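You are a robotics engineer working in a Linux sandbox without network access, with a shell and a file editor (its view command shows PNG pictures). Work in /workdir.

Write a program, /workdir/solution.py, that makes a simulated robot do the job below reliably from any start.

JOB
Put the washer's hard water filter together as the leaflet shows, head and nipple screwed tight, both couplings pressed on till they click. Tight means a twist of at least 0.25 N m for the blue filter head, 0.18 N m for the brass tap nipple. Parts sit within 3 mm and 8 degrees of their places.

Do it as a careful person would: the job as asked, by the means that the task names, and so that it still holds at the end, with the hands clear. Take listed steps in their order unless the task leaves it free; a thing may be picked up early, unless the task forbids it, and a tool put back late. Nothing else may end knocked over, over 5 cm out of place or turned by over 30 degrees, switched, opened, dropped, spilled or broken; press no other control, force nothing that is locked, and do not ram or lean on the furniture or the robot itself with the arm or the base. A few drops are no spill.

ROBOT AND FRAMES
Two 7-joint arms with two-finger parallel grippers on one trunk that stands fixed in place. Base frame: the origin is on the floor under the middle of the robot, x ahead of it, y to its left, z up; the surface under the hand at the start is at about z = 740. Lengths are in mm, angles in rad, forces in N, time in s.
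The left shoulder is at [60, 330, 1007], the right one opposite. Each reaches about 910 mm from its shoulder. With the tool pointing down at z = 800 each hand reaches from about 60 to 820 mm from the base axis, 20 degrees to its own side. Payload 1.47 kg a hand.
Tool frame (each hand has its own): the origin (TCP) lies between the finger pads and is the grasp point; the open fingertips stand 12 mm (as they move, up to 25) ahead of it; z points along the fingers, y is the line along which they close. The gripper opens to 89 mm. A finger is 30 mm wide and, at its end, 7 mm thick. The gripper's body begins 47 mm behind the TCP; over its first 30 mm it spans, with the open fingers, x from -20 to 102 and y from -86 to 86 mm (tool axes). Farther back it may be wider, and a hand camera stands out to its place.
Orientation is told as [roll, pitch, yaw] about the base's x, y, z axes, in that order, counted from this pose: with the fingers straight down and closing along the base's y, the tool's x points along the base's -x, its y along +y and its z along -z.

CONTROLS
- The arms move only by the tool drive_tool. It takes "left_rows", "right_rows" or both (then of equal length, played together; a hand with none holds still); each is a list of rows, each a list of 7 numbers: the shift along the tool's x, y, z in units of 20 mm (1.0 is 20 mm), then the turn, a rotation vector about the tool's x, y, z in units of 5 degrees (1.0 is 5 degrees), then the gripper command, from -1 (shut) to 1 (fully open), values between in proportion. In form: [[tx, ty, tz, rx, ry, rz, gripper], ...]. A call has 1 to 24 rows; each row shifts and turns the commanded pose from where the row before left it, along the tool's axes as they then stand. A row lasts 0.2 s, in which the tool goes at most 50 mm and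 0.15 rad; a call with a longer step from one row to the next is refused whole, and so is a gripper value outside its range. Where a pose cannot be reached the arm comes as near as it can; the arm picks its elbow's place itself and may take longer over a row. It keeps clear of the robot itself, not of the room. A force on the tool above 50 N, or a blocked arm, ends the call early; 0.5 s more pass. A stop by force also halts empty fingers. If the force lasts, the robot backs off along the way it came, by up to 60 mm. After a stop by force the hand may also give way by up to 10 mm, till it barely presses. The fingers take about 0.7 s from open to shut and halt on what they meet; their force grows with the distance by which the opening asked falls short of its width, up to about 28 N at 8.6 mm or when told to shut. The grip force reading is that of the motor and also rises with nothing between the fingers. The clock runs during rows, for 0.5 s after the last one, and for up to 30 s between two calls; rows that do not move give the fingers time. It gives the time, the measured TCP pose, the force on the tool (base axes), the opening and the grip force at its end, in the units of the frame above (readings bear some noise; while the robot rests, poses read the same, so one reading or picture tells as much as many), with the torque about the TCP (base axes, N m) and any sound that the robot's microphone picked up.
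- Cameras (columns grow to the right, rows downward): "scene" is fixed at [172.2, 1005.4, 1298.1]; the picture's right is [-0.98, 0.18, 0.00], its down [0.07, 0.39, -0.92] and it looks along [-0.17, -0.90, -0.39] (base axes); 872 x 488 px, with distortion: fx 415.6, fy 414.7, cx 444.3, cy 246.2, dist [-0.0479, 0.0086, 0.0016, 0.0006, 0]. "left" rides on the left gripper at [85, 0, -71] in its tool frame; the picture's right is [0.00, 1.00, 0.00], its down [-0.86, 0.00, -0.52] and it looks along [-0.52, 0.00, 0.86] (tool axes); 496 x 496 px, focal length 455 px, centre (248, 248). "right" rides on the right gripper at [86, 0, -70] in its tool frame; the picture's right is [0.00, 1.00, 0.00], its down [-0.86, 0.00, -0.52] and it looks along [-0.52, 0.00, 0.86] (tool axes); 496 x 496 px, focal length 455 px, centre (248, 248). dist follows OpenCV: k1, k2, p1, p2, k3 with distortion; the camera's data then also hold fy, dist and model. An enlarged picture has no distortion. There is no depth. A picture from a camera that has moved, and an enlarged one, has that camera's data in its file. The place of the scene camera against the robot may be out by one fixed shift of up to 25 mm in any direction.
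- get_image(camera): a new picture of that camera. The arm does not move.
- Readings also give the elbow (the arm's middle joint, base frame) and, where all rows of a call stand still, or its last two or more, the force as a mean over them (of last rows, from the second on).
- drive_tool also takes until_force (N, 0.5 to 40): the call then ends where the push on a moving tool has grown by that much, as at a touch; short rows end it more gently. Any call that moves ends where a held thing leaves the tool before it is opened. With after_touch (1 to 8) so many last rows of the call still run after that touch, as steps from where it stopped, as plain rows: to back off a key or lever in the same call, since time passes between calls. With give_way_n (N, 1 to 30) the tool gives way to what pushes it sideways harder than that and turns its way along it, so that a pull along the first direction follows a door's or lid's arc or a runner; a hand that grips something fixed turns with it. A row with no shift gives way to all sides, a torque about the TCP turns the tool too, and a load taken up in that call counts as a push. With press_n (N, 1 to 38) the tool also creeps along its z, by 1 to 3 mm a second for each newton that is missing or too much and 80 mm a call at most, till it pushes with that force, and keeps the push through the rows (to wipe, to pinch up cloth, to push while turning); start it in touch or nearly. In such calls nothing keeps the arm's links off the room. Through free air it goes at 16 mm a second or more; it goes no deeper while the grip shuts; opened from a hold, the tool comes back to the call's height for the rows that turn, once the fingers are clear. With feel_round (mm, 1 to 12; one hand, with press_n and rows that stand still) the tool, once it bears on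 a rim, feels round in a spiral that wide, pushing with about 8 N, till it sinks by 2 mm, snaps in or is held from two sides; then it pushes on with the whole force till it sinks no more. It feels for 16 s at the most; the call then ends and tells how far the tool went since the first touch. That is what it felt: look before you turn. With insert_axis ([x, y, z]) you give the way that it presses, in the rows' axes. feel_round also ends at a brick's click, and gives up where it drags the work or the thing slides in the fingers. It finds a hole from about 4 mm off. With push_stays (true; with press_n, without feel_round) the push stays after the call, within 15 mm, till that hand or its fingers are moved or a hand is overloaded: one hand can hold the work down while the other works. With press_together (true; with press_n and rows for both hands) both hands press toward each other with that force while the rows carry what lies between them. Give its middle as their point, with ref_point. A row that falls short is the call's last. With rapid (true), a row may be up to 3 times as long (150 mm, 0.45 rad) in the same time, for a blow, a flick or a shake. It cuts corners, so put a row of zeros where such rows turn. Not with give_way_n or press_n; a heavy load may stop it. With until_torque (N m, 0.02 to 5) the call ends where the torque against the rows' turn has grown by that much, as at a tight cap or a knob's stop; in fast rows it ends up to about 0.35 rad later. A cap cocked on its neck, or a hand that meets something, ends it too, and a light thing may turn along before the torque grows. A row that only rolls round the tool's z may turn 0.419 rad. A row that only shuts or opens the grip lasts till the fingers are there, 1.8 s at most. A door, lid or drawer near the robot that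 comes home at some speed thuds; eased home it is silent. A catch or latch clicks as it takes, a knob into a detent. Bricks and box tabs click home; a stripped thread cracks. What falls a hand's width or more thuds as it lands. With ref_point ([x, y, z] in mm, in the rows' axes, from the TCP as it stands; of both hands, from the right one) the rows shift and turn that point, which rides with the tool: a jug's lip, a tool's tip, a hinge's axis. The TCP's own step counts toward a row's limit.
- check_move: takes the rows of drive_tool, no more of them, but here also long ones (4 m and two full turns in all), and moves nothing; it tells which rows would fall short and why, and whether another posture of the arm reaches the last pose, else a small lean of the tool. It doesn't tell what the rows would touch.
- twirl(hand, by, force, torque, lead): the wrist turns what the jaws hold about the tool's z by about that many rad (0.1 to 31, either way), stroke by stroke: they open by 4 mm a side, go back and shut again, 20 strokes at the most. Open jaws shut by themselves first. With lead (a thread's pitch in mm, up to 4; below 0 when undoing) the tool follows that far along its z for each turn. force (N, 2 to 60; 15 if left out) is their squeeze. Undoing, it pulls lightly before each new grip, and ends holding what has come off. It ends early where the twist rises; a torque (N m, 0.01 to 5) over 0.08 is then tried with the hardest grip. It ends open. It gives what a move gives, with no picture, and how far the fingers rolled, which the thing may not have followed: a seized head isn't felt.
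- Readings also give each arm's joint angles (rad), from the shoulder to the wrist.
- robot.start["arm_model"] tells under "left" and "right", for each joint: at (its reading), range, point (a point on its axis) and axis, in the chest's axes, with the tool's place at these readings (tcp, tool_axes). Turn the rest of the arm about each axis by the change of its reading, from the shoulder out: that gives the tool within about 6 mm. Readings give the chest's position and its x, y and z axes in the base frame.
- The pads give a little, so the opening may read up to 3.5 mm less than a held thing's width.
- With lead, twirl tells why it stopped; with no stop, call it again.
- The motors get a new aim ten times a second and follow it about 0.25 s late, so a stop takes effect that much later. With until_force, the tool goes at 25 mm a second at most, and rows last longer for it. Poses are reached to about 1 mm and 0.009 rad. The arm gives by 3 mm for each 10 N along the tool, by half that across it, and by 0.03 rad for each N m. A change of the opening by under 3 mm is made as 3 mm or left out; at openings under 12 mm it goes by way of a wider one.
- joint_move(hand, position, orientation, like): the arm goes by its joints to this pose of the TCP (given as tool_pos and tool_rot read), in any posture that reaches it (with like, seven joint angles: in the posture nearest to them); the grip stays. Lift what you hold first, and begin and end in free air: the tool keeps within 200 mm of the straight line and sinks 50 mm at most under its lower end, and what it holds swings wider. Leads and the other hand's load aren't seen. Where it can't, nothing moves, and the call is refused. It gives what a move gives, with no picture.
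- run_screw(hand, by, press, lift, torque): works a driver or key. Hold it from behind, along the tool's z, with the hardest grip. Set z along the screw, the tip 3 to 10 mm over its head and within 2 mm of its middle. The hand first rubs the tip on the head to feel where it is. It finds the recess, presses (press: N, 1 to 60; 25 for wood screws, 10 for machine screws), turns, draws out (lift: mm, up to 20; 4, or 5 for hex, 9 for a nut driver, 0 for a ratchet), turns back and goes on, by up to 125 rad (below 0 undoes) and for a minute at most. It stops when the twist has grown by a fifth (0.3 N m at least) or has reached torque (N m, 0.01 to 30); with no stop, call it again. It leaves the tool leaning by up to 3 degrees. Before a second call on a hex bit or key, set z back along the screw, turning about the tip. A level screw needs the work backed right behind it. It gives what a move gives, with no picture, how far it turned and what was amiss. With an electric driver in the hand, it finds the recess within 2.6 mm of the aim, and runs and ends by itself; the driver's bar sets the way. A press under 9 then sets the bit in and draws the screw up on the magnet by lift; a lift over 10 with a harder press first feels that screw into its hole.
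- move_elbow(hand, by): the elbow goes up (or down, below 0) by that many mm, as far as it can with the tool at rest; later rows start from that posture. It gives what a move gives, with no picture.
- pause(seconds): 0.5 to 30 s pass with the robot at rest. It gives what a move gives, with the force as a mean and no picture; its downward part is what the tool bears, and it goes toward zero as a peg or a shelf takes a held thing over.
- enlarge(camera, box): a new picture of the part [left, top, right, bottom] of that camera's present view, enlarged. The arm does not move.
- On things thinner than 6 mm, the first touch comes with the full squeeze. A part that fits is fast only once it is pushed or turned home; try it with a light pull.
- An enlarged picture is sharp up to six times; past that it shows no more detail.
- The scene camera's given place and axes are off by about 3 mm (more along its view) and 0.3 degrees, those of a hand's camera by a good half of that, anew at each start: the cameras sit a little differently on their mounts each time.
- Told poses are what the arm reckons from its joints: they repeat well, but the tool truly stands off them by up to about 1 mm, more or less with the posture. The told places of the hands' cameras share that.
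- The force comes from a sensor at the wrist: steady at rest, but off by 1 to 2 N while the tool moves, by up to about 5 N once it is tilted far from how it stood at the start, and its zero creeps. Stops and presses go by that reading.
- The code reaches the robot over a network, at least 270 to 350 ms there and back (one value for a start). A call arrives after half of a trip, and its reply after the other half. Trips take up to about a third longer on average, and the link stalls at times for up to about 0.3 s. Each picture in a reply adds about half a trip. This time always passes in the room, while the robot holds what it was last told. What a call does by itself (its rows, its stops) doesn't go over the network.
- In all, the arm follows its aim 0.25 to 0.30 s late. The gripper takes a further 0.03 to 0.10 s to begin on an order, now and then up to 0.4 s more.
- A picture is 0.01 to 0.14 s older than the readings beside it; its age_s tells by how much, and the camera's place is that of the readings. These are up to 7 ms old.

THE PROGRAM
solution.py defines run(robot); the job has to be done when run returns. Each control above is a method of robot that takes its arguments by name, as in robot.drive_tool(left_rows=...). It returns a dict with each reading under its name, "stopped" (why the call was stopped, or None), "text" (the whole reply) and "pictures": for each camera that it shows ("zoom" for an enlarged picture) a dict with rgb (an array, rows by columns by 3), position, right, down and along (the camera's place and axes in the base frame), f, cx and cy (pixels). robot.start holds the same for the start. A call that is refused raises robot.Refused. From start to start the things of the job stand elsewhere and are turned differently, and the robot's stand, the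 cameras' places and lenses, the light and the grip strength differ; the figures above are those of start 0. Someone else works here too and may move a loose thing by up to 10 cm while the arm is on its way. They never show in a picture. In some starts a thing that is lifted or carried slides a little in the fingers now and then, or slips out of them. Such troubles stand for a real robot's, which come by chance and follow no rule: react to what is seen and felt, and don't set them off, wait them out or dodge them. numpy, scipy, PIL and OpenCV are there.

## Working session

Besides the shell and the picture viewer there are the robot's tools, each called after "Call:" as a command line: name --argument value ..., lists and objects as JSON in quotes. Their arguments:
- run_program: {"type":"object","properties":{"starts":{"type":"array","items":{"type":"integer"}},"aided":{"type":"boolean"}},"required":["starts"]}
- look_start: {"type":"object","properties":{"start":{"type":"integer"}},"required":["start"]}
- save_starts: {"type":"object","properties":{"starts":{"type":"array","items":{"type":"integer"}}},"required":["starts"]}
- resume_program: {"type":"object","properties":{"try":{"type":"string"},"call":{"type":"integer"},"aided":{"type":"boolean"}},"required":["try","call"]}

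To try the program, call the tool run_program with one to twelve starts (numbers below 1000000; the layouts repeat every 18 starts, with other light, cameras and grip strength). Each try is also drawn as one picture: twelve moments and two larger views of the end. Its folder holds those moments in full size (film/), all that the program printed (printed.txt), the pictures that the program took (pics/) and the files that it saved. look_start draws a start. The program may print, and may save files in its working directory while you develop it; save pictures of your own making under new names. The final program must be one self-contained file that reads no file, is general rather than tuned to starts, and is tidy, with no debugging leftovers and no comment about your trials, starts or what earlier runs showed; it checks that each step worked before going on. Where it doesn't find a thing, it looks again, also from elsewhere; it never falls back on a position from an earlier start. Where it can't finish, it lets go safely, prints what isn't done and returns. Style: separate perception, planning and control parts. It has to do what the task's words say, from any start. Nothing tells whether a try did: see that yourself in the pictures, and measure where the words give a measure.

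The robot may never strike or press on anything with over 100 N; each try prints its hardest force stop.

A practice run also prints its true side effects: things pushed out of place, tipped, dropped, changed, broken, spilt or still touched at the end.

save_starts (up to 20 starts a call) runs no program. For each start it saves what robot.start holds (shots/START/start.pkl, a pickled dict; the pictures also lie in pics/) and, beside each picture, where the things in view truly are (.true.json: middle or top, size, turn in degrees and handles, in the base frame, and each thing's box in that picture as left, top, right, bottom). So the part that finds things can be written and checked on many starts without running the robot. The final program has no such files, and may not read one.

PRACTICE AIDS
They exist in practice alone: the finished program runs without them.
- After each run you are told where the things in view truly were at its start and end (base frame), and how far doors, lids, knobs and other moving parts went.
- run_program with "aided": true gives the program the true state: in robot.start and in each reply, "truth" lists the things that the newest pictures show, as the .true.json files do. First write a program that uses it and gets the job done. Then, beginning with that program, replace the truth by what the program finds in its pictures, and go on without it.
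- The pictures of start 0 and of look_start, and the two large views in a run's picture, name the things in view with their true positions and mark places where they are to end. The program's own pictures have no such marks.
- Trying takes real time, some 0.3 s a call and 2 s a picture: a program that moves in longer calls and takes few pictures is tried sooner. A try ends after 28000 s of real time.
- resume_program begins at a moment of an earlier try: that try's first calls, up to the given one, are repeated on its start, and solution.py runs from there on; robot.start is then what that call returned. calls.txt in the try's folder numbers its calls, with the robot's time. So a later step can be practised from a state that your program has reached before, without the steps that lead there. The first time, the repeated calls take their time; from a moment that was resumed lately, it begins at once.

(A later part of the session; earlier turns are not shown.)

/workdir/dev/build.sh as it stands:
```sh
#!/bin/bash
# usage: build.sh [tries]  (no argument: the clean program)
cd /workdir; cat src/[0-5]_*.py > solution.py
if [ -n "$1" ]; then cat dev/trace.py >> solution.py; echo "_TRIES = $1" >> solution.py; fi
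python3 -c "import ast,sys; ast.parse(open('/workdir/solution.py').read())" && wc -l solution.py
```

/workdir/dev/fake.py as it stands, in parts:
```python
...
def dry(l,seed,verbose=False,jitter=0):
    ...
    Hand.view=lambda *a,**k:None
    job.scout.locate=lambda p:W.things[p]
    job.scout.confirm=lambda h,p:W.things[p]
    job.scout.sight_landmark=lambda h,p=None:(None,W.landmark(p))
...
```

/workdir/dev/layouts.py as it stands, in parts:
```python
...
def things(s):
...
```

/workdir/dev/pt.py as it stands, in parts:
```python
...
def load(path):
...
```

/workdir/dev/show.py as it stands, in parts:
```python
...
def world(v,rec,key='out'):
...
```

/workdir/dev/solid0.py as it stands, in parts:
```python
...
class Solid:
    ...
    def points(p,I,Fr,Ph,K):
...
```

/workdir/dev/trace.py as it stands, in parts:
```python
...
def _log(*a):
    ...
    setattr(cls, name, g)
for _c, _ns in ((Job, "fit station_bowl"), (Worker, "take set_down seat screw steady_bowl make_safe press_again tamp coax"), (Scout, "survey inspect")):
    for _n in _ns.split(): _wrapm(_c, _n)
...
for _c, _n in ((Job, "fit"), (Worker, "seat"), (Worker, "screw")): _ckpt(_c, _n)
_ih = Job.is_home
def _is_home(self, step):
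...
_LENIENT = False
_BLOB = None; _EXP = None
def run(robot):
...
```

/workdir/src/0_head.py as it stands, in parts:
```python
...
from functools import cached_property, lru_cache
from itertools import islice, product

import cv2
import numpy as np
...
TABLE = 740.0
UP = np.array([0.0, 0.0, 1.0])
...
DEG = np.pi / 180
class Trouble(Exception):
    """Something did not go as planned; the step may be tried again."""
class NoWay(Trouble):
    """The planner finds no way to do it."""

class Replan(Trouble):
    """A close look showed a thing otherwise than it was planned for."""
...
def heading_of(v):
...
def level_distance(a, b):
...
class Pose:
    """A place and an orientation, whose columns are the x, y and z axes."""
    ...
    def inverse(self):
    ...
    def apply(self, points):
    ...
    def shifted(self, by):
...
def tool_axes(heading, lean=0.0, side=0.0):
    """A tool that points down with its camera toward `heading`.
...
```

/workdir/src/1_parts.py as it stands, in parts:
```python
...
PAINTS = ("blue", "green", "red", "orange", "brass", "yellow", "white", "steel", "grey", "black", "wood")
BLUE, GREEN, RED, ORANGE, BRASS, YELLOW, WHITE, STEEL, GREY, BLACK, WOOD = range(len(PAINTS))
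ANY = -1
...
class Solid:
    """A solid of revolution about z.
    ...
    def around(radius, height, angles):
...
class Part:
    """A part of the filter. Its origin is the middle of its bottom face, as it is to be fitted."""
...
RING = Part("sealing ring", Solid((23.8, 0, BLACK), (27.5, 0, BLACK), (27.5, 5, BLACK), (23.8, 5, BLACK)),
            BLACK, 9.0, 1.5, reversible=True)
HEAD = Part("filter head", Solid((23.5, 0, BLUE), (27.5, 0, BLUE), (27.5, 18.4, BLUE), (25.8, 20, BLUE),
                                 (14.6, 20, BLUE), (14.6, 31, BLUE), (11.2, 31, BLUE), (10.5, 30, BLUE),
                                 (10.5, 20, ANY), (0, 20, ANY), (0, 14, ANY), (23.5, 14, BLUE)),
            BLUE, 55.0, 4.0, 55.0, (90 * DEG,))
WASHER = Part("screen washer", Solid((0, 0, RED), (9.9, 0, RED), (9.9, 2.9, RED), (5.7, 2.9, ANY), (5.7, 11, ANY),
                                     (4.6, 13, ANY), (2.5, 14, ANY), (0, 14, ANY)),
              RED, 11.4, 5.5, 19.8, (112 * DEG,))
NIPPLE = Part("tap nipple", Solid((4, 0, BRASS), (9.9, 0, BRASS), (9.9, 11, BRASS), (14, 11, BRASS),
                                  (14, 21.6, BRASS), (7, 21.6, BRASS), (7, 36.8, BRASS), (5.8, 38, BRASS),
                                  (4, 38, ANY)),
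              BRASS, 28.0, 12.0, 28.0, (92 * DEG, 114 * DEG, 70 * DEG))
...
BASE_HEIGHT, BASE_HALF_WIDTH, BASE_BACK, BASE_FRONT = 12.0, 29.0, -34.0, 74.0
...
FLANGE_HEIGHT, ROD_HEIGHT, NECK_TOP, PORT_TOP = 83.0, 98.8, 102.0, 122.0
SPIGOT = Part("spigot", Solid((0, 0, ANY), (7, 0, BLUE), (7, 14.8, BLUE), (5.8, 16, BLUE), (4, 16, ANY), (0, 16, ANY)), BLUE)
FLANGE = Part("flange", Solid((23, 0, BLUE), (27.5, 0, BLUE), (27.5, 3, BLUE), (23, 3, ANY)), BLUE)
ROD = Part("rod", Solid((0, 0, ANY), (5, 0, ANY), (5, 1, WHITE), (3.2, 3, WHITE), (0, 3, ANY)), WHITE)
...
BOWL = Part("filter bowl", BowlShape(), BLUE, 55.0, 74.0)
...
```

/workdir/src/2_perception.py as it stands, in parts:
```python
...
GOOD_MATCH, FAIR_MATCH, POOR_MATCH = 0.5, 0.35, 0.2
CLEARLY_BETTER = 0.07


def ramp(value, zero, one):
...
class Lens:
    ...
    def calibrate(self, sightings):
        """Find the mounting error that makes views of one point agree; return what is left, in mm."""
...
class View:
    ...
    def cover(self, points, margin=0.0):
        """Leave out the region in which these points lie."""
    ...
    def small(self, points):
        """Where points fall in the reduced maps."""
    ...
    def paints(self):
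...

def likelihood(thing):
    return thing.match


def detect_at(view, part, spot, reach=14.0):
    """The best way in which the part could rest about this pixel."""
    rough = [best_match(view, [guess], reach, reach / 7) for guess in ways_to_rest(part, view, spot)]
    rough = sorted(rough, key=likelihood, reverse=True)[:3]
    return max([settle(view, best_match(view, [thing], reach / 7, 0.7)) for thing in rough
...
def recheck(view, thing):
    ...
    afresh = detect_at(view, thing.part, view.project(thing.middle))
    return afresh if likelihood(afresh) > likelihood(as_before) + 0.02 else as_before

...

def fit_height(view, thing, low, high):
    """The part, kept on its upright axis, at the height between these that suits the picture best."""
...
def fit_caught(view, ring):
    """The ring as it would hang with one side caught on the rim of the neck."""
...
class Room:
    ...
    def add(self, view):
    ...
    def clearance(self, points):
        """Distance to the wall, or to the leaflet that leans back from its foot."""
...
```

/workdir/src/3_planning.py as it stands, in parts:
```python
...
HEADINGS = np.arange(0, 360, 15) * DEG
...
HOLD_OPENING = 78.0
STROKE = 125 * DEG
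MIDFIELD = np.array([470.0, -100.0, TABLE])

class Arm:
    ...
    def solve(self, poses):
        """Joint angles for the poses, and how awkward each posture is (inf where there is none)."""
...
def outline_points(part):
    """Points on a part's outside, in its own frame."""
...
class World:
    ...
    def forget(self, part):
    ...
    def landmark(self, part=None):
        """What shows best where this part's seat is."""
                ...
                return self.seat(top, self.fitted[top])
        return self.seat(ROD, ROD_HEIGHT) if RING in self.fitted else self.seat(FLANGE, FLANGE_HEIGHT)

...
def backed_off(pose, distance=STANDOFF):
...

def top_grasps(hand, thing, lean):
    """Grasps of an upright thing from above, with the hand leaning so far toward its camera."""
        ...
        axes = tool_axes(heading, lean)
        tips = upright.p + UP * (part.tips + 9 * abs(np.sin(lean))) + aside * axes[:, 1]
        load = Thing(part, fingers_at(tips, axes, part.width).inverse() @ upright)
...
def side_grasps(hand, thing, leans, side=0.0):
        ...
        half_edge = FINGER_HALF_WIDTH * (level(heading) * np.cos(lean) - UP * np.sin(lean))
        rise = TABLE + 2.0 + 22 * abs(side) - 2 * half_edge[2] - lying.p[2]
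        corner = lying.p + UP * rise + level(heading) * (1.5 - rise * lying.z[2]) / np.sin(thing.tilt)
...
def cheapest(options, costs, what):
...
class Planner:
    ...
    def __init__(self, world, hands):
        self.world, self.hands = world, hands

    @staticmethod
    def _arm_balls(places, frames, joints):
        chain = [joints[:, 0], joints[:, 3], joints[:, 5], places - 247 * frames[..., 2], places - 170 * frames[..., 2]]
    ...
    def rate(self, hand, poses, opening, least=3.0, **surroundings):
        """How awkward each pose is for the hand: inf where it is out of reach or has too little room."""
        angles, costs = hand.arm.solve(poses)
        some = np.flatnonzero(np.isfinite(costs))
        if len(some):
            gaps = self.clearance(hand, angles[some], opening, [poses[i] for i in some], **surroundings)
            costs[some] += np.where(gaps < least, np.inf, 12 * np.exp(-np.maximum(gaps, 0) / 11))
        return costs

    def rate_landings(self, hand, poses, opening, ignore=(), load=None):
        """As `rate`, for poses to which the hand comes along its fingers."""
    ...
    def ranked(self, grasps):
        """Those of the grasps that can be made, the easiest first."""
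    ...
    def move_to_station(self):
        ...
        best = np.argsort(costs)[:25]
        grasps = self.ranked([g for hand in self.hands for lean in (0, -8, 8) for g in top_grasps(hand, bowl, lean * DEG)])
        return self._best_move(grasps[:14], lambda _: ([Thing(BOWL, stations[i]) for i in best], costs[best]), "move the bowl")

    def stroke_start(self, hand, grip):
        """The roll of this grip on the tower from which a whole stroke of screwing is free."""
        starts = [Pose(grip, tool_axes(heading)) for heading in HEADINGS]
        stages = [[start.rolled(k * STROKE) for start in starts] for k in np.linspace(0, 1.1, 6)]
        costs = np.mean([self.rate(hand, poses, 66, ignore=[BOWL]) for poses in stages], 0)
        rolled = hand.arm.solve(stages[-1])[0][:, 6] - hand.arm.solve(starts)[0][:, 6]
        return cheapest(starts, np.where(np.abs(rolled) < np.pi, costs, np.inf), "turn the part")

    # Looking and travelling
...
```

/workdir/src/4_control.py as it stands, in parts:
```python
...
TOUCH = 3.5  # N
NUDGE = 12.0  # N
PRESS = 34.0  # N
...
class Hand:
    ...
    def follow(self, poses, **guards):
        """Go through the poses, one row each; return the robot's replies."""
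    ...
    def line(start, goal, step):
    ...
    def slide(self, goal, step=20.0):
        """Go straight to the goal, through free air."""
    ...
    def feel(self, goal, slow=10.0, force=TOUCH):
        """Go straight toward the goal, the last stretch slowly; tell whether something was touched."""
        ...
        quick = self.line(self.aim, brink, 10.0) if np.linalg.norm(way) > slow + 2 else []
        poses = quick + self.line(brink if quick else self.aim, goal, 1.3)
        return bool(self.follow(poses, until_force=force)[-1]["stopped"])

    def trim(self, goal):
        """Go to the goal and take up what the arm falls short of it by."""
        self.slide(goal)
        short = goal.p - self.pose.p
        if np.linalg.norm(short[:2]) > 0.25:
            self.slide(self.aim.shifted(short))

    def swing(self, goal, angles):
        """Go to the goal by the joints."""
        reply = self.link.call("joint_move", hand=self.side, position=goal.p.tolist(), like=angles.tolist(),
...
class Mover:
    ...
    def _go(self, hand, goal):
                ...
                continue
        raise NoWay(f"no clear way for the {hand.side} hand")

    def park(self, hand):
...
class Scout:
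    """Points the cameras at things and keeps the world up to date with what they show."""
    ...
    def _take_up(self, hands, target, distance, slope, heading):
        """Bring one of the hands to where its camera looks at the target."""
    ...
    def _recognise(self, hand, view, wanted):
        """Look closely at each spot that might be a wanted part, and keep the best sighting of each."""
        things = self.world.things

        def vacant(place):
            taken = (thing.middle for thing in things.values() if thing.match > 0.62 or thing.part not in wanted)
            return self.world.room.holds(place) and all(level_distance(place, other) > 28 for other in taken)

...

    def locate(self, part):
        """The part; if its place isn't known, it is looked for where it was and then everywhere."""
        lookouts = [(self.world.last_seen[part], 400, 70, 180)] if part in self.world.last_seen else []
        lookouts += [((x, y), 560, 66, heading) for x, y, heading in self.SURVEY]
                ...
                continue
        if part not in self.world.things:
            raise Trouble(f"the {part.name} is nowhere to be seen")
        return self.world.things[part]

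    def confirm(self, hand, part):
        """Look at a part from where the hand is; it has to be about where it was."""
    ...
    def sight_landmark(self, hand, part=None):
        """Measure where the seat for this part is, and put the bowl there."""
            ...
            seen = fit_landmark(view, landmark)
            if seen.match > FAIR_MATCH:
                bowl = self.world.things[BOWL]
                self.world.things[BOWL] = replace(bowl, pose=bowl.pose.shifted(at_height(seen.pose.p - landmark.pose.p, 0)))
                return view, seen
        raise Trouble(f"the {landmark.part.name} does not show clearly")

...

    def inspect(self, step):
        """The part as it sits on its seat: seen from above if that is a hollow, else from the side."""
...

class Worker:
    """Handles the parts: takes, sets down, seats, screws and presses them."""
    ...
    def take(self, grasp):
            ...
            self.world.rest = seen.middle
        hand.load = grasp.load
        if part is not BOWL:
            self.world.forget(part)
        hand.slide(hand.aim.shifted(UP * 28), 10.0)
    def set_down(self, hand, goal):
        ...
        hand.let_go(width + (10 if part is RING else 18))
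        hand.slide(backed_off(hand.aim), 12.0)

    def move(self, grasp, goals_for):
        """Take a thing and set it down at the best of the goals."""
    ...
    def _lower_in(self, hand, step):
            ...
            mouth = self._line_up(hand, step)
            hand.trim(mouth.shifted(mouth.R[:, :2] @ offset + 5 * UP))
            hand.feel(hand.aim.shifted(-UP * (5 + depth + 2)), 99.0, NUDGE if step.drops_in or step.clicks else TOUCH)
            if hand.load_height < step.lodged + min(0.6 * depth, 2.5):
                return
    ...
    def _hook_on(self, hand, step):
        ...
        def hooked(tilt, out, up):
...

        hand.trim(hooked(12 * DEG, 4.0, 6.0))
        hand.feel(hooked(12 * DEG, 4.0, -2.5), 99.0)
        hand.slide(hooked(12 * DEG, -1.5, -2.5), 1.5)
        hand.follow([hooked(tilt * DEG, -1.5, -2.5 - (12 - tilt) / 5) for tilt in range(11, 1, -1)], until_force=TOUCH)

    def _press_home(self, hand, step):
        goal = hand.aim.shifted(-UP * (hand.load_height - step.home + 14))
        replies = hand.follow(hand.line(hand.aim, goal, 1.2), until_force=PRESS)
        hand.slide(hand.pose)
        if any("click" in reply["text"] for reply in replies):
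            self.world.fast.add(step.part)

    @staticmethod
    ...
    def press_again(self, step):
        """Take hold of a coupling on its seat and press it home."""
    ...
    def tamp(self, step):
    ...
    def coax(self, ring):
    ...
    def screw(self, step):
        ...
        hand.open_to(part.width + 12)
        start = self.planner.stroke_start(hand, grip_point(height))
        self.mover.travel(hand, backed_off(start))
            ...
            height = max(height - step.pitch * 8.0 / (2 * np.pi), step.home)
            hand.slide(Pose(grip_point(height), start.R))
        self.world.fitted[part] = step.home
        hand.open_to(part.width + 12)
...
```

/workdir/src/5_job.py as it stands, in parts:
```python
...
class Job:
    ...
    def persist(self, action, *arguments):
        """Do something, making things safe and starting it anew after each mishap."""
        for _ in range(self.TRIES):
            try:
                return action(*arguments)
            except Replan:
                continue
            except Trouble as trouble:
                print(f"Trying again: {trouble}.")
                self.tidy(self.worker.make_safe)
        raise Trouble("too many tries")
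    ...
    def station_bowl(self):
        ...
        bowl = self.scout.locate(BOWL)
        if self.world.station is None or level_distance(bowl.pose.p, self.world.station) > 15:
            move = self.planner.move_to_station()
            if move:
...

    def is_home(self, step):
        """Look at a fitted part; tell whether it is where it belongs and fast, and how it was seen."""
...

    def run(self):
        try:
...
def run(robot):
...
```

```bash
cd /workdir && cat > /tmp/p1.py <<'E'
import re
def sub(f,a,b,n=1):
    s=open(f).read(); assert s.count(a)>=1,(f,a); assert n==0 or s.count(a)==n,(f,a,s.count(a)); open(f,'w').write(s.replace(a,b))
H,P,V,L,C,J=[f'/workdir/src/{x}.py' for x in '0_head 1_parts 2_perception 3_planning 4_control 5_job'.split()]
E
cat > /tmp/p2.py <<'E'
exec(open('/tmp/p1.py').read())
sub(H,'''class Replan(Trouble):''','''class Hidden(Trouble):
    """What marks a seat does not show in the picture."""


class Replan(Trouble):''')
sub(P,'''SPIGOT = Part("spigot", Solid((0, 0, ANY), (7, 0, BLUE), (7, 14.8, BLUE), (5.8, 16, BLUE), (4, 16, ANY), (0, 16, ANY)), BLUE)''',
'''SPIGOT = Part("spigot", Solid((0, 0, ANY), (7, 0, BLUE), (7, 14.8, BLUE), (5.8, 16, BLUE), (3.8, 16, BLACK), (0, 16, ANY)), WOOD)''')
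sub(P,"BLACK, 9.0, 1.5, reversible=True","BLACK, 9.0, -0.5, reversible=True")
sub(V,'''def likelihood(thing):
    return thing.match


''','')
sub(V,'''CLEARLY_BETTER = 0.07
''','''CLEARLY_BETTER = 0.07
BY_MATCH = attrgetter("match")
''')
sub(H,"from itertools import islice, product\n","from itertools import islice, product\nfrom operator import attrgetter\n")
sub(V,"return afresh if likelihood(afresh) > likelihood(as_before) + 0.02 else as_before",
"""margin = CLEARLY_BETTER if abs(afresh.tilt - as_before.tilt) > 45 * DEG else 0.02
    return afresh if afresh.match > as_before.match + margin else as_before""")
sub(V,"key=likelihood","key=BY_MATCH",0); sub(C,"key=likelihood","key=BY_MATCH",0)
sub(V,'''def fit_height(view''','''def paint_share(view, points, paint):
    """How much of this paint the picture shows at these points."""
    columns, rows = np.round(view.small(points[view.shows(points)])).astype(int).T
    return float(view.paints[paint][rows, columns].sum()) / max(len(rows), 1)


def shows_paint(view, thing):
    """Whether the picture has the thing's key paint where it should be."""
    features = thing.part.shape.features(thing.pose, view.eye)
    return paint_share(view, features.faces[features.paints == thing.part.key_paint], thing.part.key_paint) > 0.25


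def fit_height(view''')
sub(L,'''        return self.seat(ROD, ROD_HEIGHT) if RING in self.fitted else self.seat(FLANGE, FLANGE_HEIGHT)''','''        return self.seat(ROD, ROD_HEIGHT)''')
sub(L,"rise = TABLE + 2.0 + 22 * abs(side) - 2 * half_edge[2] - lying.p[2]","rise = TABLE + 2.0 + 22 * abs(side) + max(-2 * half_edge[2], 0.0) - lying.p[2]")
sub(L,'''        self.world, self.hands = world, hands

''','''        self.world, self.hands = world, hands
        self.dead_ends = []  # hands and poses to which no route was found

''')
sub(L,'''        angles, costs = hand.arm.solve(poses)
        some = np.flatnonzero(np.isfinite(costs))
        if len(some):
            gaps = self.clearance(hand, angles[some], opening, [poses[i] for i in some], **surroundings)''','''        angles, costs = hand.arm.solve(poses)
        places, frames = np.array([pose.p for pose in poses]), np.array([pose.R for pose in poses])
        costs += 6 * ramp(-np.sign(hand.arm.shoulder[1]) * places[:, 1], 180, 380)
        for end in (pose for its_hand, pose in self.dead_ends if its_hand is hand):
            costs += 25 * ((np.linalg.norm(places - end.p, axis=1) < 40) & (np.sum(frames * end.R, (1, 2)) > 2.6))
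        some = np.flatnonzero(np.isfinite(costs))
        if len(some):
            gaps = self.clearance(hand, angles[some], opening, [poses[i] for i in some], **surroundings)''')
sub(L,'''    def stroke_start(self, hand, grip):
        """The roll of this grip on the tower from which a whole stroke of screwing is free."""
        starts = [Pose(grip, tool_axes(heading)) for heading in HEADINGS]
        stages = [[start.rolled(k * STROKE) for start in starts] for k in np.linspace(0, 1.1, 6)]
        costs = np.mean([self.rate(hand, poses, 66, ignore=[BOWL]) for poses in stages], 0)
        rolled = hand.arm.solve(stages[-1])[0][:, 6] - hand.arm.solve(starts)[0][:, 6]
        return cheapest(starts, np.where(np.abs(rolled) < np.pi, costs, np.inf), "turn the part")
''','''    def screwing_grip(self, hand, point):
        """The roll of a grip at this point on the filter from which the wrist turns freely both ways."""
        grips = [Pose(point, tool_axes(heading)) for heading in HEADINGS]
        costs = self.rate(hand, grips, 66, ignore=[BOWL]) + 2 * np.abs(hand.arm.solve(grips)[0][:, 6])
        return cheapest(grips, costs, "turn the part")
''')
sub(L,"STROKE = 125 * DEG\n","")
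sub(C,'''        raise NoWay(f"no clear way''','''        self.planner.dead_ends.append((hand, goal))
        raise NoWay(f"no clear way''')
sub(C,'''    def trim(self, goal):
        """Go to the goal and take up what the arm falls short of it by."""
        self.slide(goal)
        short = goal.p - self.pose.p
        if np.linalg.norm(short[:2]) > 0.25:
            self.slide(self.aim.shifted(short))
''','''    def trim(self, goal):
        """Go to the goal and take up what the arm falls short of it by; tell whether the way was free."""
        if self.feel(goal, 0.0, 6.0):
            return False
        short = goal.p - self.pose.p
        if np.linalg.norm(short[:2]) > 0.25:
            self.slide(self.aim.shifted(short))
        return True
''')
sub(C,'''        poses = quick + self.line(brink if quick else self.aim, goal, 1.3)
''','''        poses = quick + (self.line(brink if quick else self.aim, goal, 1.3) if slow or not quick else [])
''')
sub(C,'''        things = self.world.things

        def vacant(place):''','''        things = self.world.things
        if BOWL in things and BOWL not in wanted:
            view.cover(things[BOWL].pose.apply(np.vstack([outline_points(FLANGE) + UP * z for z in (BASE_HEIGHT, PORT_TOP)])))

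        def vacant(place):''')
sub(C,'''    def locate(self, part):
        """The part; if its place isn't known, it is looked for where it was and then everywhere."""
''','''    def search(self, part):
        """Look for a part whose place isn't known, where it was and then everywhere; tell whether it is found."""
''')
sub(C,'''        if part not in self.world.things:
            raise Trouble(f"the {part.name} is nowhere to be seen")
''','''        return part in self.world.things

    def locate(self, part):
        if not self.search(part):
            raise Trouble(f"the {part.name} is nowhere to be seen")
''')
sub(C,'''            if seen.match > FAIR_MATCH:
                bowl =''','''            if seen.match > 0.42:
                bowl =''')
sub(C,'''raise Trouble(f"the {landmark.part.name} does not show clearly")''','''raise Hidden(f"the {landmark.part.name} does not show clearly")''')
s=open(C).read(); a=s.index('    def inspect(self, step):'); b=s.index('class Worker:')
open(C,'w').write(s[:a]+'''    def _nearest_hand(self, point):
        return min(self.hands, key=lambda hand: np.linalg.norm(hand.pose.p - point))

    def peer_in(self, step):
        """Look into a part's hollow from above; tell whether the part shows, and whether it sticks out."""
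        self.locate(BOWL)
        mouth = self.world.seat(step.part, step.mouth).pose.p
        hand = self._nearest_hand(mouth)
        self._take_up([hand], mouth, 190, 62 * DEG, heading_of(hand.pose.R[:, 0]))
        try:
            self.sight_landmark(hand)
        except Hidden:
            return True, True
        home, mouth = (self.world.seat(step.part, height) for height in (step.home, step.mouth))
        view = hand.view((home.middle + mouth.pose.p) / 2, (step.mouth - step.home) / 3 + 25)
        on_rim = step.part is WASHER and paint_share(view, mouth.pose.apply(Solid.around(13.0, 0.0, HEADINGS)), RED) > 0.14
        return on_rim or shows_paint(view, home), on_rim

    def inspect(self, step):
        """The part as it sits on its seat, seen from the side."""
        bowl = self.locate(BOWL)
        seat = self.world.seat(step.part, (step.home + step.mouth) / 2)
        hand = self._nearest_hand(seat.middle)
        self._take_up([hand], (seat.middle + bowl.middle) / 2, 260, 35 * DEG, bowl.heading + 70 * DEG)
        self.confirm(hand, BOWL)
        seat = self.world.seat(step.part, (step.home + step.mouth) / 2)
        view = hand.view(seat.middle, (step.mouth - step.home + step.part.shape.height) / 3 + step.part.shape.radius + 8)
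        seen = fit_height(view, seat, step.home - 3, step.mouth + 4)
        return max(seen, fit_caught(view, seat), key=BY_MATCH) if step.part is RING else seen


'''+s[b:])
sub(C,'''        hand.load = grasp.load
        if part is not BOWL:
            self.world.forget(part)''','''        short = hand.pose.inverse().apply(pose.p) * [part is not RING, 0, 1]
        hand.load = replace(grasp.load, pose=grasp.load.pose.shifted(short))
        if part is not BOWL:
            self.world.forget(part)''')
sub(C,'''            hand.trim(mouth.shifted(mouth.R[:, :2] @ offset + 5 * UP))
            hand.feel(hand.aim.shifted(-UP * (5 + depth + 2)), 99.0, NUDGE if step.drops_in or step.clicks else TOUCH)
''','''            if hand.trim(mouth.shifted(mouth.R[:, :2] @ offset + 5 * UP)):
                hand.feel(hand.aim.shifted(-UP * (5 + depth + 2)), 99.0, NUDGE if step.drops_in or step.clicks else TOUCH)
''')
sub(C,'''        hand.trim(hooked(12 * DEG, 4.0, 6.0))
''','''        if not hand.trim(hooked(12 * DEG, 4.0, 6.0)):
            raise Trouble("the sealing ring met something over the neck")
''')
sub(C,"hooked(12 * DEG, -1.5, -2.5)","hooked(12 * DEG, -0.7, -2.5)"); sub(C,"hooked(tilt * DEG, -1.5,","hooked(tilt * DEG, -0.7,")
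sub(C,'''        goal = hand.aim.shifted(-UP * (hand.load_height - step.home + 14))
        replies = hand.follow(hand.line(hand.aim, goal, 1.2), until_force=PRESS)
        hand.slide(hand.pose)
        if any("click" in reply["text"] for reply in replies):
            self.world.fast.add(step.part)
''','''        """Press the held coupling down till it clicks; the arm gives, so it aims below the seat."""
        home = hand.aim.shifted(-UP * (hand.load_height - step.home))
        for beyond, force in ((14.0, PRESS), (21.0, NUDGE)):
            replies = hand.follow(hand.line(hand.aim, home.shifted(-UP * beyond), 1.2), until_force=force)
            if any(sound in reply["text"] for reply in replies for sound in ("click", "snap")):
                self.world.fast.add(step.part)
            if step.part in self.world.fast or replies[-1]["stopped"]:
                break
        hand.slide(hand.pose)
''')
sub(C,'''        start = self.planner.stroke_start(hand, grip_point(height))''','''        start = self.planner.screwing_grip(hand, grip_point(height))''')
sub(C,'''            hand.slide(Pose(grip_point(height), start.R))
''','''            hand.slide(Pose(grip_point(height), tool_axes(heading_of(hand.pose.R[:, 0]))))
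''')
sub(C,'''        hand.slide(backed_off(hand.aim), 12.0)
        self.free_bowl()''','''        hand.slide(backed_off(hand.aim), 12.0)
        self.mover.park(hand)
        self.free_bowl()''')
s=open(J).read(); a=s.index('    def is_home(self, step):'); b=s.index('    def run(self):')
open(J,'w').write(s[:a]+'''    def missing(self, part):
        """A part is not on its seat: take note of it and have the step done anew."""
        del self.world.fitted[part]
        raise Trouble(f"the {part.name} is not on its seat")

    def settle_in(self, step):
        """See to it that a part which drops into a hollow has done so."""
        for _ in range(4):
            shows, sticks_out = self.scout.peer_in(step)
            if sticks_out:
                self.worker.tamp(step)
            elif not shows and self.scout.search(step.part):
                self.missing(step.part)
            else:
                if not shows:
                    print(f"The {step.part.name} shows neither in its hollow nor on the table.")
                return
        raise Trouble(f"the {step.part.name} does not drop in")

    def work_home(self, step):
        """Screw, press or coax a part on its seat till it is seen to be home and is fast."""
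        part = step.part
        for _ in range(4):
            seen = self.scout.inspect(step)
            if seen.match < POOR_MATCH:
                self.missing(part)
            height = self.world.fitted[part] = max(seen.pose.p[2] - TABLE, step.home)
            if height < step.home + 3 and seen.tilt < 8 * DEG and (part is RING or part in self.world.fast):
                return
            if step.pitch:
                self.station_bowl()
                self.worker.screw(step)
            elif step.clicks:
                self.worker.press_again(step)
            else:
                self.worker.coax(seen)
        raise Trouble(f"the {part.name} does not go home")

    def fit(self, step):
        """One step of the leaflet: put the part on its seat, work it home and see that it is."""
        part = step.part
        self.scout.locate(BOWL)
        if part in self.world.let_fall and self.world.fell_on_seat(part):
            self.world.fitted[part] = step.lodged
        if part not in self.world.fitted:
            self.station_bowl()
            self.scout.calibrate(self.worker.right)
            self.worker.seat(self.fetch(step), step)
        if step.drops_in:
            self.settle_in(step)
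        else:
            self.work_home(step)
        self.world.fitted[part] = step.home

'''+s[b:])
E
python3 /tmp/p2.py
```

```text
(no output)
```

```bash
cd /workdir && cat > /tmp/p3.py <<'E'
exec(open('/tmp/p1.py').read())
sub(J,'''        self.scout.locate(BOWL)
        if part in self.world.let_fall and self.world.fell_on_seat(part):
            self.world.fitted[part] = step.lodged
        if part not in self.world.fitted:''','''        self.scout.locate(BOWL)
        if part not in self.world.fitted and not self.scout.search(part):
            if step.drops_in and not self.scout.peer_in(step)[0]:
                raise Trouble(f"the {part.name} is nowhere to be seen")
            self.world.fitted[part] = step.lodged  # it may have fallen onto its seat
        if part not in self.world.fitted:''')
sub(J,'''            if sticks_out:
                self.worker.tamp(step)
            elif not shows and self.scout.search(step.part):
                self.missing(step.part)
            else:
                if not shows:
                    print(f"The {step.part.name} shows neither in its hollow nor on the table.")
                return
''','''            if not shows and self.scout.search(step.part):
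                self.missing(step.part)
            if not sticks_out:
                return
            self.worker.tamp(step)
''')
sub(J,'''        for _ in range(self.TRIES):
            try:
                return action(*arguments)
            except Replan:
                continue
            except Trouble as trouble:
                print(f"Trying again: {trouble}.")
''','''        tries = 0.0
        while tries < self.TRIES:
            try:
                return action(*arguments)
            except Replan:
                tries += 0.3
            except Trouble as trouble:
                tries += 1.0
                print(f"Trying again: {trouble}.")
''')
sub(J,'''        if self.world.station is None or level_distance(bowl.pose.p, self.world.station) > 15:
''','''        moved = self.world.station is None or level_distance(bowl.pose.p, self.world.station) > 15
        if moved and NIPPLE not in self.world.fast:
''')
sub(L,'''def top_grasps(hand, thing, lean):''','''def top_grasps(hand, thing, lean, higher=0.0):''')
sub(L,"UP * (part.tips + 9 * abs(np.sin(lean)))","UP * (part.tips + higher + 9 * abs(np.sin(lean)))")
sub(L,'''        grasps = self.ranked([g for hand in self.hands for lean in (0, -8, 8) for g in top_grasps(hand, bowl, lean * DEG)])
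''','''        higher = 24.0 if HEAD in self.world.fast else 0.0
        grasps = self.ranked([g for hand, lean in product(self.hands, (0, -8, 8)) for g in top_grasps(hand, bowl, lean * DEG, higher)])
''')
T='/workdir/dev/trace.py'
s=open(T).read(); a=s.index('_ih = Job.is_home'); b=s.index('_BLOB = None')
s=s[:a]+'''_pi = Scout.peer_in
def _peer(self, step):
    out = _pi(self, step); t = _S["truth"].get(step.part); _log("PEER", step.part.name, out, t and (t["centre"], t["tilt"])); return out
Scout.peer_in = _peer
_ps = paint_share
def paint_share(v, p, k):
    r = _ps(v, p, k); _log(f"  paint p{v.rec['pic']} {PAINTS[k]} {r:.2f}"); return r
'''+s[b:]
s=s.replace('(Scout, "survey inspect")','(Scout, "survey inspect")')
open(T,'w').write(s)
F='/workdir/dev/fake.py'
sub(F,"    job.scout.locate=lambda p:W.things[p]\n","    job.scout.search=lambda p:True; globals()['paint_share']=lambda *a:0.; globals()['shows_paint']=lambda *a:True\n")
E
python3 /tmp/p3.py && dev/build.sh 4 && python3 dev/fake.py "range(18)" 1 2>&1 | cut -c1-230
```

```text
2186 solution.py
0 OK  10s jm81 st[500.  40.]75 bowl:r0/0 stee:l0/0 whit:r0/4 gree:l6/6 oran:r0/2 seal:l0/0 head:r0/0 scre:r0/1 tap:r35/2 tap:r0/2 yell:r35/1 yell:r0/2 grey:r45/12 grey:r12/14 
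1 OK  10s jm82 st[440. -40.]75 bowl:l0/0 stee:r0/0 whit:l0/2 gree:r6/5 oran:r0/0 seal:l0/0 head:l0/1 scre:l0/0 tap:r35/1 tap:r0/1 yell:r30/2 yell:r0/2 grey:l55/9 grey:r12/11 
2 OK  11s jm80 st[440. 120.]75 bowl:r0/0 stee:r0/1 whit:r0/1 gree:r0/1 oran:l0/0 seal:l0/0 head:r0/0 scre:l0/0 tap:r20/1 tap:r30/1 tap:l0/0 yell:r35/1 yell:r0/2 grey:l50/2 grey:l12/13 
3 OK  11s jm81 st[ 460. -180.]55 bowl:r0/0 stee:r0/2 whit:r0/0 gree:r0/0 oran:l0/2 seal:l0/0 head:l0/2 scre:r6/6 tap:r10/1 tap:r30/1 tap:r0/0 yell:r30/7 yell:r0/0 grey:r0/3 grey:r30/1 grey:r12/11 
4 OK  13s jm80 st[540.  60.]75 bowl:r0/0 stee:r0/0 whit:r0/2 gree:r0/0 oran:r0/2 seal:r0/0 head:r0/3 scre:r0/0 tap:r10/0 tap:r30/1 tap:r0/0 yell:l0/1 yell:l30/1 yell:l0/0 grey:l30/1 grey:l12/11 
5 OK  11s jm86 st[520.  20.]75 bowl:r0/1 stee:l0/0 whit:l0/2 gree:l0/1 oran:l0/0 seal:r10/8 head:r0/1 scre:r0/3 tap:r30/1 tap:r0/0 yell:r10/0 yell:r30/1 yell:r0/0 grey:r20/9 grey:r30/1 grey:r12/14 
6 OK  11s jm85 st[480.  40.]75 bowl:r0/0 stee:l0/1 whit:r0/0 gree:l0/1 oran:l0/0 seal:l0/3 head:r0/0 scre:l0/1 tap:r30/1 tap:r0/1 yell:r0/0 yell:r30/1 yell:r0/0 grey:r45/12 grey:r12/13 
7 OK  11s jm90 st[440. -60.]75 bowl:r0/0 stee:l0/1 whit:l0/0 gree:r0/1 oran:r0/0 seal:l0/4 head:l0/0 scre:l0/4 tap:r20/2 tap:r30/1 tap:r0/0 yell:r30/1 yell:r0/1 grey:r20/1 grey:r30/1 grey:r12/11 
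8 OK  11s jm88 st[ 500. -120.]75 bowl:l0/0 stee:l0/0 whit:r0/0 gree:r0/2 oran:r0/0 seal:l0/0 head:r0/0 scre:r0/2 tap:r10/3 tap:r30/1 tap:r0/0 yell:r10/0 yell:r30/1 yell:r0/0 grey:l50/12 grey:l12/11 
9 OK  10s jm82 st[380. 180.]75 bowl:r0/1 stee:r0/2 whit:l0/1 gree:r0/3 oran:l0/0 seal:l0/0 head:r0/0 scre:r0/1 tap:r30/2 tap:l0/0 yell:l30/2 yell:l0/0 grey:l30/1 grey:l12/13 
10 OK  10s jm86 st[ 440. -140.]75 bowl:l0/0 stee:r0/0 whit:l0/1 gree:l0/2 oran:l0/0 seal:l0/0 head:r0/0 scre:r0/0 tap:r25/2 tap:r0/0 yell:r30/3 yell:r0/0 grey:r26/11 grey:r30/1 grey:r12/11 
11 OK  10s jm83 st[440.  40.]75 bowl:l0/3 stee:l0/3 whit:r0/1 gree:l0/1 oran:l0/0 seal:l0/0 head:r0/2 scre:r12/7 tap:r45/3 tap:r0/3 yell:r35/1 yell:l0/0 grey:r35/1 grey:r12/12 
12 OK  8s jm85 st[440. 140.]75 bowl:r0/0 stee:l0/0 whit:r0/0 gree:l0/1 oran:r0/1 seal:l0/0 head:r0/3 scre:r6/5 tap:r10/5 tap:r35/1 tap:r0/2 yell:r30/2 yell:r0/1 grey:l35/2 grey:l12/12 
13 OK  7s jm85 st[420. 100.]75 bowl:r0/0 stee:l0/0 whit:r0/1 gree:r0/4 oran:l0/3 seal:l0/0 head:l0/1 scre:r0/1 tap:r10/7 tap:r45/1 tap:r0/1 yell:r18/9 yell:r50/1 yell:r0/1 grey:r50/11 grey:r12/13 
14 OK  6s jm82 st[440.  80.]75 bowl:l0/0 stee:r0/4 whit:l0/2 gree:l0/1 oran:l0/0 seal:l0/0 head:r0/1 scre:r0/1 tap:l10/0 tap:r30/1 tap:l0/0 yell:r40/5 yell:r0/2 grey:l30/2 grey:l12/13 
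15 OK  13s jm86 st[460.  80.]75 bowl:r0/0 stee:l0/1 whit:l0/1 gree:l0/2 oran:r0/1 seal:l0/0 head:l0/1 scre:r6/7 tap:r0/2 tap:r30/1 tap:l0/0 yell:r35/2 yell:r0/2 grey:r10/4 grey:r30/1 grey:l12/12 
16 OK  13s jm89 st[340. 180.]75 bowl:r0/1 stee:l0/2 whit:r0/1 gree:l0/3 oran:l0/1 seal:r0/0 head:l0/2 scre:r12/6 tap:l30/12 tap:l30/1 tap:l0/1 yell:r35/1 yell:r0/3 grey:l50/4 grey:l18/14 
17 OK  9s jm80 st[460. -40.]75 bowl:l0/0 stee:l0/2 whit:r0/0 gree:r0/0 oran:r0/1 seal:l0/0 head:r12/7 scre:r0/1 tap:r35/1 tap:r0/2 yell:r30/6 yell:r0/2 grey:l25/13 grey:r12/11 
```

Call:
run_program --starts '[31,32,33,34,35,36,37,38]' --aided true

```text
start 31: the program ran to its end; ended at 1072 s after 469 calls; force stops 0; side effects: none; picture: runs/024_start31/film.png
truly, at the start (base frame, mm): clear filter bowl middle [562.0, -154.0, 791.0], turned 52.0 degrees; steel strainer middle [626.0, 74.0, 746.0], turned 143.0 degrees; white pleated cartridge middle [524.0, 90.0, 758.0], turned -138.0 degrees; green divider middle [354.0, 16.0, 746.0], turned 86.0 degrees; orange descaler cartridge middle [349.0, -229.0, 753.0], turned 37.0 degrees; black sealing ring middle [554.0, -28.0, 755.0], turned -115.0 degrees; red screen washer middle [564.0, -266.0, 747.0], turned 65.0 degrees; blue filter head middle [396.0, -52.0, 755.0], turned -176.0 degrees; brass tap nipple middle [480.0, -402.0, 754.0], turned 15.0 degrees; yellow hose coupling middle [685.0, -410.0, 752.0], turned 24.0 degrees; grey hose coupling middle [580.0, -358.0, 752.0], turned -119.0 degrees; wooden ring rest middle [554.0, -28.0, 746.0], turned -115.0 degrees
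truly, at the end (base frame, mm): clear filter bowl middle [407.0, 146.0, 791.0], turned 79.0 degrees; steel strainer middle [403.0, 126.0, 758.0], turned 156.0 degrees; white pleated cartridge middle [403.0, 126.0, 782.0], turned -144.0 degrees; green divider middle [403.0, 126.0, 806.0], turned 89.0 degrees; black sealing ring middle [403.0, 126.0, 828.0], turned -105.0 degrees; red screen washer middle [403.0, 126.0, 857.0], turned 71.0 degrees; blue filter head middle [403.0, 126.0, 846.0], turned 177.0 degrees; brass tap nipple middle [403.0, 126.0, 872.0], turned 82.0 degrees; yellow hose coupling middle [403.0, 126.0, 898.0], turned -7.0 degrees; grey hose coupling middle [414.0, 181.0, 775.0], turned -34.0 degrees
Trying again: no clear way for the right hand.
Trying again: the fingers missed the grey coupling.
The filter is put together.

start 32: the program ran to its end; ended at 878 s after 365 calls; force stops 0; side effects: none; picture: runs/024_start32/film.png
truly, at the start (base frame, mm): clear filter bowl middle [363.0, -96.0, 791.0], turned -15.0 degrees; steel strainer middle [439.0, -242.0, 746.0], turned -74.0 degrees; white pleated cartridge middle [355.0, -5.0, 758.0], turned 7.0 degrees; green divider middle [508.0, -163.0, 746.0], turned -20.0 degrees; orange descaler cartridge middle [482.0, -54.0, 753.0], turned -169.0 degrees; black sealing ring middle [630.0, 86.0, 755.0], turned -117.0 degrees; red screen washer middle [582.0, -204.0, 747.0], turned -148.0 degrees; blue filter head middle [627.0, -280.0, 755.0], turned -86.0 degrees; brass tap nipple middle [608.0, -106.0, 754.0], turned -15.0 degrees; yellow hose coupling middle [335.0, -396.0, 752.0], turned -118.0 degrees; grey hose coupling middle [370.0, -199.0, 752.0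], turned 150.0 degrees; wooden ring rest middle [630.0, 86.0, 746.0], turned -117.0 degrees
truly, at the end (base frame, mm): clear filter bowl middle [440.0, 108.0, 791.0], turned 76.0 degrees; white pleated cartridge middle [435.0, 89.0, 782.0], turned 4.0 degrees; green divider middle [435.0, 89.0, 806.0], turned -11.0 degrees; orange descaler cartridge middle [435.0, 89.0, 825.0], turned -169.0 degrees; black sealing ring middle [488.0, 50.0, 742.0], turned -154.0 degrees; blue filter head middle [435.0, 89.0, 847.0], turned -76.0 degrees; brass tap nipple middle [435.0, 89.0, 872.0], turned -78.0 degrees; yellow hose coupling middle [435.0, 89.0, 898.0], turned -74.0 degrees; grey hose coupling middle [370.0, -199.0, 752.0], turned 150.0 degrees
Trying again: no clear way for the left hand.
Trying again: no clear way for the left hand.
Trying again: no clear way for the left hand.
Trying again: no clear way for the left hand.
Giving up: too many tries.
Not fitted: grey coupling.

start 33: the program ran to its end; ended at 1019 s after 450 calls; force stops 0; side effects: none; picture: runs/024_start33/film.png
truly, at the start (base frame, mm): clear filter bowl middle [563.0, -153.0, 791.0], turned 83.0 degrees; steel strainer middle [388.0, -145.0, 746.0], turned 91.0 degrees; white pleated cartridge middle [531.0, 224.0, 758.0], turned 39.0 degrees; green divider middle [407.0, -210.0, 746.0], turned -133.0 degrees; orange descaler cartridge middle [652.0, -81.0, 753.0], turned -39.0 degrees; black sealing ring middle [646.0, 10.0, 755.0], turned -61.0 degrees; red screen washer middle [510.0, -366.0, 747.0], turned 88.0 degrees; blue filter head middle [425.0, -47.0, 755.0], turned -168.0 degrees; brass tap nipple middle [640.0, -240.0, 754.0], turned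 -24.0 degrees; yellow hose coupling middle [506.0, -305.0, 752.0], turned -113.0 degrees; grey hose coupling middle [645.0, -316.0, 752.0], turned -40.0 degrees; wooden ring rest middle [646.0, 10.0, 746.0], turned -61.0 degrees
truly, at the end (base frame, mm): clear filter bowl middle [445.0, 98.0, 791.0], turned 75.0 degrees; steel strainer middle [440.0, 79.0, 758.0], turned 87.0 degrees; white pleated cartridge middle [440.0, 78.0, 782.0], turned 44.0 degrees; green divider middle [440.0, 78.0, 806.0], turned -131.0 degrees; orange descaler cartridge middle [440.0, 78.0, 825.0], turned -41.0 degrees; black sealing ring middle [440.0, 79.0, 828.0], turned -63.0 degrees; blue filter head middle [440.0, 78.0, 846.0], turned -180.0 degrees; brass tap nipple middle [440.0, 78.0, 872.0], turned -95.0 degrees; yellow hose coupling middle [440.0, 78.0, 898.0], turned 109.0 degrees; grey hose coupling middle [455.0, 132.0, 775.0], turned 30.0 degrees
Trying again: the yellow coupling is not where it was.
The filter is put together.

start 34: the program ran to its end; ended at 1010 s after 440 calls; force stops 0; side effects: none; picture: runs/024_start34/film.png
truly, at the start (base frame, mm): clear filter bowl middle [569.0, -373.0, 791.0], turned -110.0 degrees; steel strainer middle [374.0, -199.0, 746.0], turned 130.0 degrees; white pleated cartridge middle [378.0, 74.0, 758.0], turned -22.0 degrees; green divider middle [295.0, -79.0, 746.0], turned -161.0 degrees; orange descaler cartridge middle [486.0, -158.0, 753.0], turned -66.0 degrees; black sealing ring middle [480.0, 33.0, 755.0], turned -94.0 degrees; red screen washer middle [356.0, -317.0, 747.0], turned -84.0 degrees; blue filter head middle [421.0, -69.0, 755.0], turned 68.0 degrees; brass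 tap nipple middle [282.0, -387.0, 754.0], turned -13.0 degrees; yellow hose coupling middle [440.0, -272.0, 752.0], turned -65.0 degrees; grey hose coupling middle [528.0, -52.0, 752.0], turned -144.0 degrees; wooden ring rest middle [480.0, 33.0, 746.0], turned -94.0 degrees; leaflet middle [795.0, -67.0, 873.0], turned -77.0 degrees
truly, at the end (base frame, mm): clear filter bowl middle [343.0, 196.0, 791.0], turned 76.0 degrees; steel strainer middle [338.0, 177.0, 758.0], turned 155.0 degrees; white pleated cartridge middle [338.0, 177.0, 782.0], turned -25.0 degrees; green divider middle [338.0, 176.0, 806.0], turned 176.0 degrees; black sealing ring middle [338.0, 177.0, 828.0], turned -107.0 degrees; blue filter head middle [338.0, 176.0, 846.0], turned 56.0 degrees; grey hose coupling middle [352.0, 231.0, 775.0], turned -31.0 degrees; white guide roller middle [540.0, 420.0, 748.0], turned -90.0 degrees; white guide roller middle [540.0, 470.0, 748.0], turned -90.0 degrees; white guide roller middle [540.0, 520.0, 748.0], turned -90.0 degrees
Trying again: the filter bowl is not where it was.
Trying again: the grey coupling has slipped.
The filter is put together.

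start 35: the program ran to its end; ended at 1011 s after 436 calls; force stops 0; side effects: none; picture: runs/024_start35/film.png
truly, at the start (base frame, mm): clear filter bowl middle [402.0, -53.0, 791.0], turned -22.0 degrees; steel strainer middle [407.0, -204.0, 746.0], turned -70.0 degrees; white pleated cartridge middle [397.0, 179.0, 758.0], turned 128.0 degrees; green divider middle [495.0, 106.0, 746.0], turned 16.0 degrees; orange descaler cartridge middle [634.0, -99.0, 753.0], turned -28.0 degrees; black sealing ring middle [583.0, 34.0, 755.0], turned -98.0 degrees; red screen washer middle [604.0, -272.0, 747.0], turned -65.0 degrees; blue filter head middle [527.0, -403.0, 755.0], turned 49.0 degrees; brass tap nipple middle [476.0, -263.0, 754.0], turned -26.0 degrees; yellow hose coupling middle [557.0, -186.0, 752.0], turned 151.0 degrees; grey hose coupling middle [556.0, -114.0, 752.0], turned -76.0 degrees; wooden ring rest middle [583.0, 34.0, 746.0], turned -98.0 degrees
truly, at the end (base frame, mm): clear filter bowl middle [450.0, -18.0, 791.0], turned 75.0 degrees; steel strainer middle [444.0, -38.0, 758.0], turned -39.0 degrees; white pleated cartridge middle [445.0, -37.0, 782.0], turned 125.0 degrees; green divider middle [445.0, -37.0, 806.0], turned 18.0 degrees; orange descaler cartridge middle [445.0, -37.0, 825.0], turned -30.0 degrees; black sealing ring middle [444.0, -37.0, 828.0], turned -101.0 degrees; red screen washer middle [445.0, -38.0, 857.0], turned -64.0 degrees; blue filter head middle [445.0, -38.0, 846.0], turned 35.0 degrees; yellow hose coupling middle [445.0, -38.0, 898.0], turned 77.0 degrees; grey hose coupling middle [459.0, 17.0, 775.0], turned 151.0 degrees
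The filter is put together.

start 36: the program ran to its end; ended at 596 s after 279 calls; force stops 0; side effects: none; picture: runs/024_start36/film.png
truly, at the start (base frame, mm): clear filter bowl middle [519.0, -184.0, 791.0], turned 158.0 degrees; steel strainer middle [378.0, -144.0, 746.0], turned 96.0 degrees; white pleated cartridge middle [436.0, -304.0, 758.0], turned -18.0 degrees; green divider middle [726.0, 39.0, 746.0], turned 150.0 degrees; orange descaler cartridge middle [394.0, 39.0, 753.0], turned -152.0 degrees; black sealing ring middle [543.0, -73.0, 755.0], turned -83.0 degrees; red screen washer middle [549.0, -495.0, 747.0], turned 160.0 degrees; blue filter head middle [634.0, -202.0, 755.0], turned -14.0 degrees; brass tap nipple middle [356.0, -380.0, 754.0], turned 145.0 degrees; yellow hose coupling middle [373.0, -299.0, 752.0], turned -140.0 degrees; grey hose coupling middle [439.0, -394.0, 752.0], turned -134.0 degrees; wooden ring rest middle [543.0, -73.0, 746.0], turned -83.0 degrees
truly, at the end (base frame, mm): clear filter bowl middle [504.0, 61.0, 791.0], turned 75.0 degrees; steel strainer middle [499.0, 42.0, 758.0], turned 107.0 degrees; green divider middle [499.0, 41.0, 806.0], turned 147.0 degrees; orange descaler cartridge middle [499.0, 42.0, 825.0], turned -154.0 degrees; black sealing ring middle [498.0, 42.0, 828.0], turned -84.0 degrees; red screen washer middle [498.0, 42.0, 857.0], turned 156.0 degrees; blue filter head middle [499.0, 42.0, 846.0], turned -28.0 degrees; brass tap nipple middle [356.0, -380.0, 754.0], turned 145.0 degrees; yellow hose coupling middle [373.0, -299.0, 752.0], turned -140.0 degrees; grey hose coupling middle [439.0, -394.0, 752.0], turned -134.0 degrees
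Trying again: no clear way for the left hand.
Trying again: no clear way for the left hand.
Trying again: no clear way for the left hand.
Trying again: no clear way for the left hand.
Giving up: too many tries.
Not fitted: tap nipple, yellow coupling, grey coupling.

start 37: the program ran to its end; ended at 1058 s after 461 calls; force stops 0; side effects: none; picture: runs/024_start37/film.png
truly, at the start (base frame, mm): clear filter bowl middle [410.0, -29.0, 791.0], turned 119.0 degrees; steel strainer middle [657.0, -140.0, 746.0], turned -144.0 degrees; white pleated cartridge middle [466.0, 210.0, 758.0], turned -83.0 degrees; green divider middle [405.0, -309.0, 746.0], turned -61.0 degrees; orange descaler cartridge middle [448.0, 105.0, 753.0], turned 14.0 degrees; black sealing ring middle [554.0, 54.0, 755.0], turned -90.0 degrees; red screen washer middle [561.0, -92.0, 747.0], turned -81.0 degrees; blue filter head middle [521.0, -156.0, 755.0], turned -173.0 degrees; brass tap nipple middle [390.0, -167.0, 754.0], turned -122.0 degrees; yellow hose coupling middle [489.0, -326.0, 752.0], turned -106.0 degrees; grey hose coupling middle [615.0, -241.0, 752.0], turned -144.0 degrees; wooden ring rest middle [554.0, 54.0, 746.0], turned -90.0 degrees; white guide roller middle [590.0, 420.0, 748.0], turned -90.0 degrees; leaflet middle [835.0, -89.0, 873.0], turned -93.0 degrees; white guide roller middle [590.0, 470.0, 748.0], turned -90.0 degrees
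truly, at the end (base frame, mm): clear filter bowl middle [446.0, -18.0, 791.0], turned 75.0 degrees; steel strainer middle [440.0, -37.0, 758.0], turned -135.0 degrees; white pleated cartridge middle [441.0, -37.0, 782.0], turned -80.0 degrees; green divider middle [441.0, -37.0, 806.0], turned -63.0 degrees; orange descaler cartridge middle [441.0, -37.0, 825.0], turned 14.0 degrees; black sealing ring middle [441.0, -37.0, 828.0], turned -89.0 degrees; red screen washer middle [440.0, -37.0, 857.0], turned -75.0 degrees; blue filter head middle [441.0, -37.0, 846.0], turned -179.0 degrees; brass tap nipple middle [441.0, -37.0, 872.0], turned 32.0 degrees; grey hose coupling middle [455.0, 17.0, 775.0], turned 179.0 degrees
Trying again: no clear way for the left hand.
Trying again: the tap nipple does not show clearly.
The filter is put together.

start 38: the program ran to its end; ended at 1247 s after 624 calls; force stops 0; side effects: none; picture: runs/024_start38/film.png
truly, at the start (base frame, mm): clear filter bowl middle [487.0, -245.0, 791.0], turned -97.0 degrees; steel strainer middle [621.0, -30.0, 746.0], turned 12.0 degrees; white pleated cartridge middle [395.0, 6.0, 758.0], turned 134.0 degrees; green divider middle [518.0, 36.0, 746.0], turned 99.0 degrees; orange descaler cartridge middle [634.0, 185.0, 753.0], turned 106.0 degrees; black sealing ring middle [610.0, 77.0, 755.0], turned -82.0 degrees; red screen washer middle [549.0, -69.0, 747.0], turned -42.0 degrees; blue filter head middle [678.0, -250.0, 755.0], turned -15.0 degrees; brass tap nipple middle [679.0, -73.0, 754.0], turned 85.0 degrees; yellow hose coupling middle [501.0, -346.0, 752.0], turned 24.0 degrees; grey hose coupling middle [394.0, -89.0, 752.0], turned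 152.0 degrees; wooden ring rest middle [610.0, 77.0, 746.0], turned -82.0 degrees
truly, at the end (base frame, mm): clear filter bowl middle [452.0, 138.0, 791.0], turned 74.0 degrees; steel strainer middle [447.0, 119.0, 758.0], turned 15.0 degrees; white pleated cartridge middle [447.0, 119.0, 782.0], turned 135.0 degrees; black sealing ring middle [447.0, 120.0, 828.0], turned -80.0 degrees; blue filter head middle [447.0, 119.0, 846.0], turned -28.0 degrees; brass tap nipple middle [447.0, 119.0, 872.0], turned 168.0 degrees; yellow hose coupling middle [447.0, 119.0, 898.0], turned 86.0 degrees; grey hose coupling middle [502.0, -55.0, 763.0], turned -144.0 degrees
Trying again: no clear way for the right hand.
Trying again: the grey coupling has slipped.
Trying again: the grey coupling is not on its seat.
Trying again: no way to fit the grey coupling.
Trying again: no way to fit the grey coupling.
Giving up: too many tries.
Not fitted: grey coupling.
```

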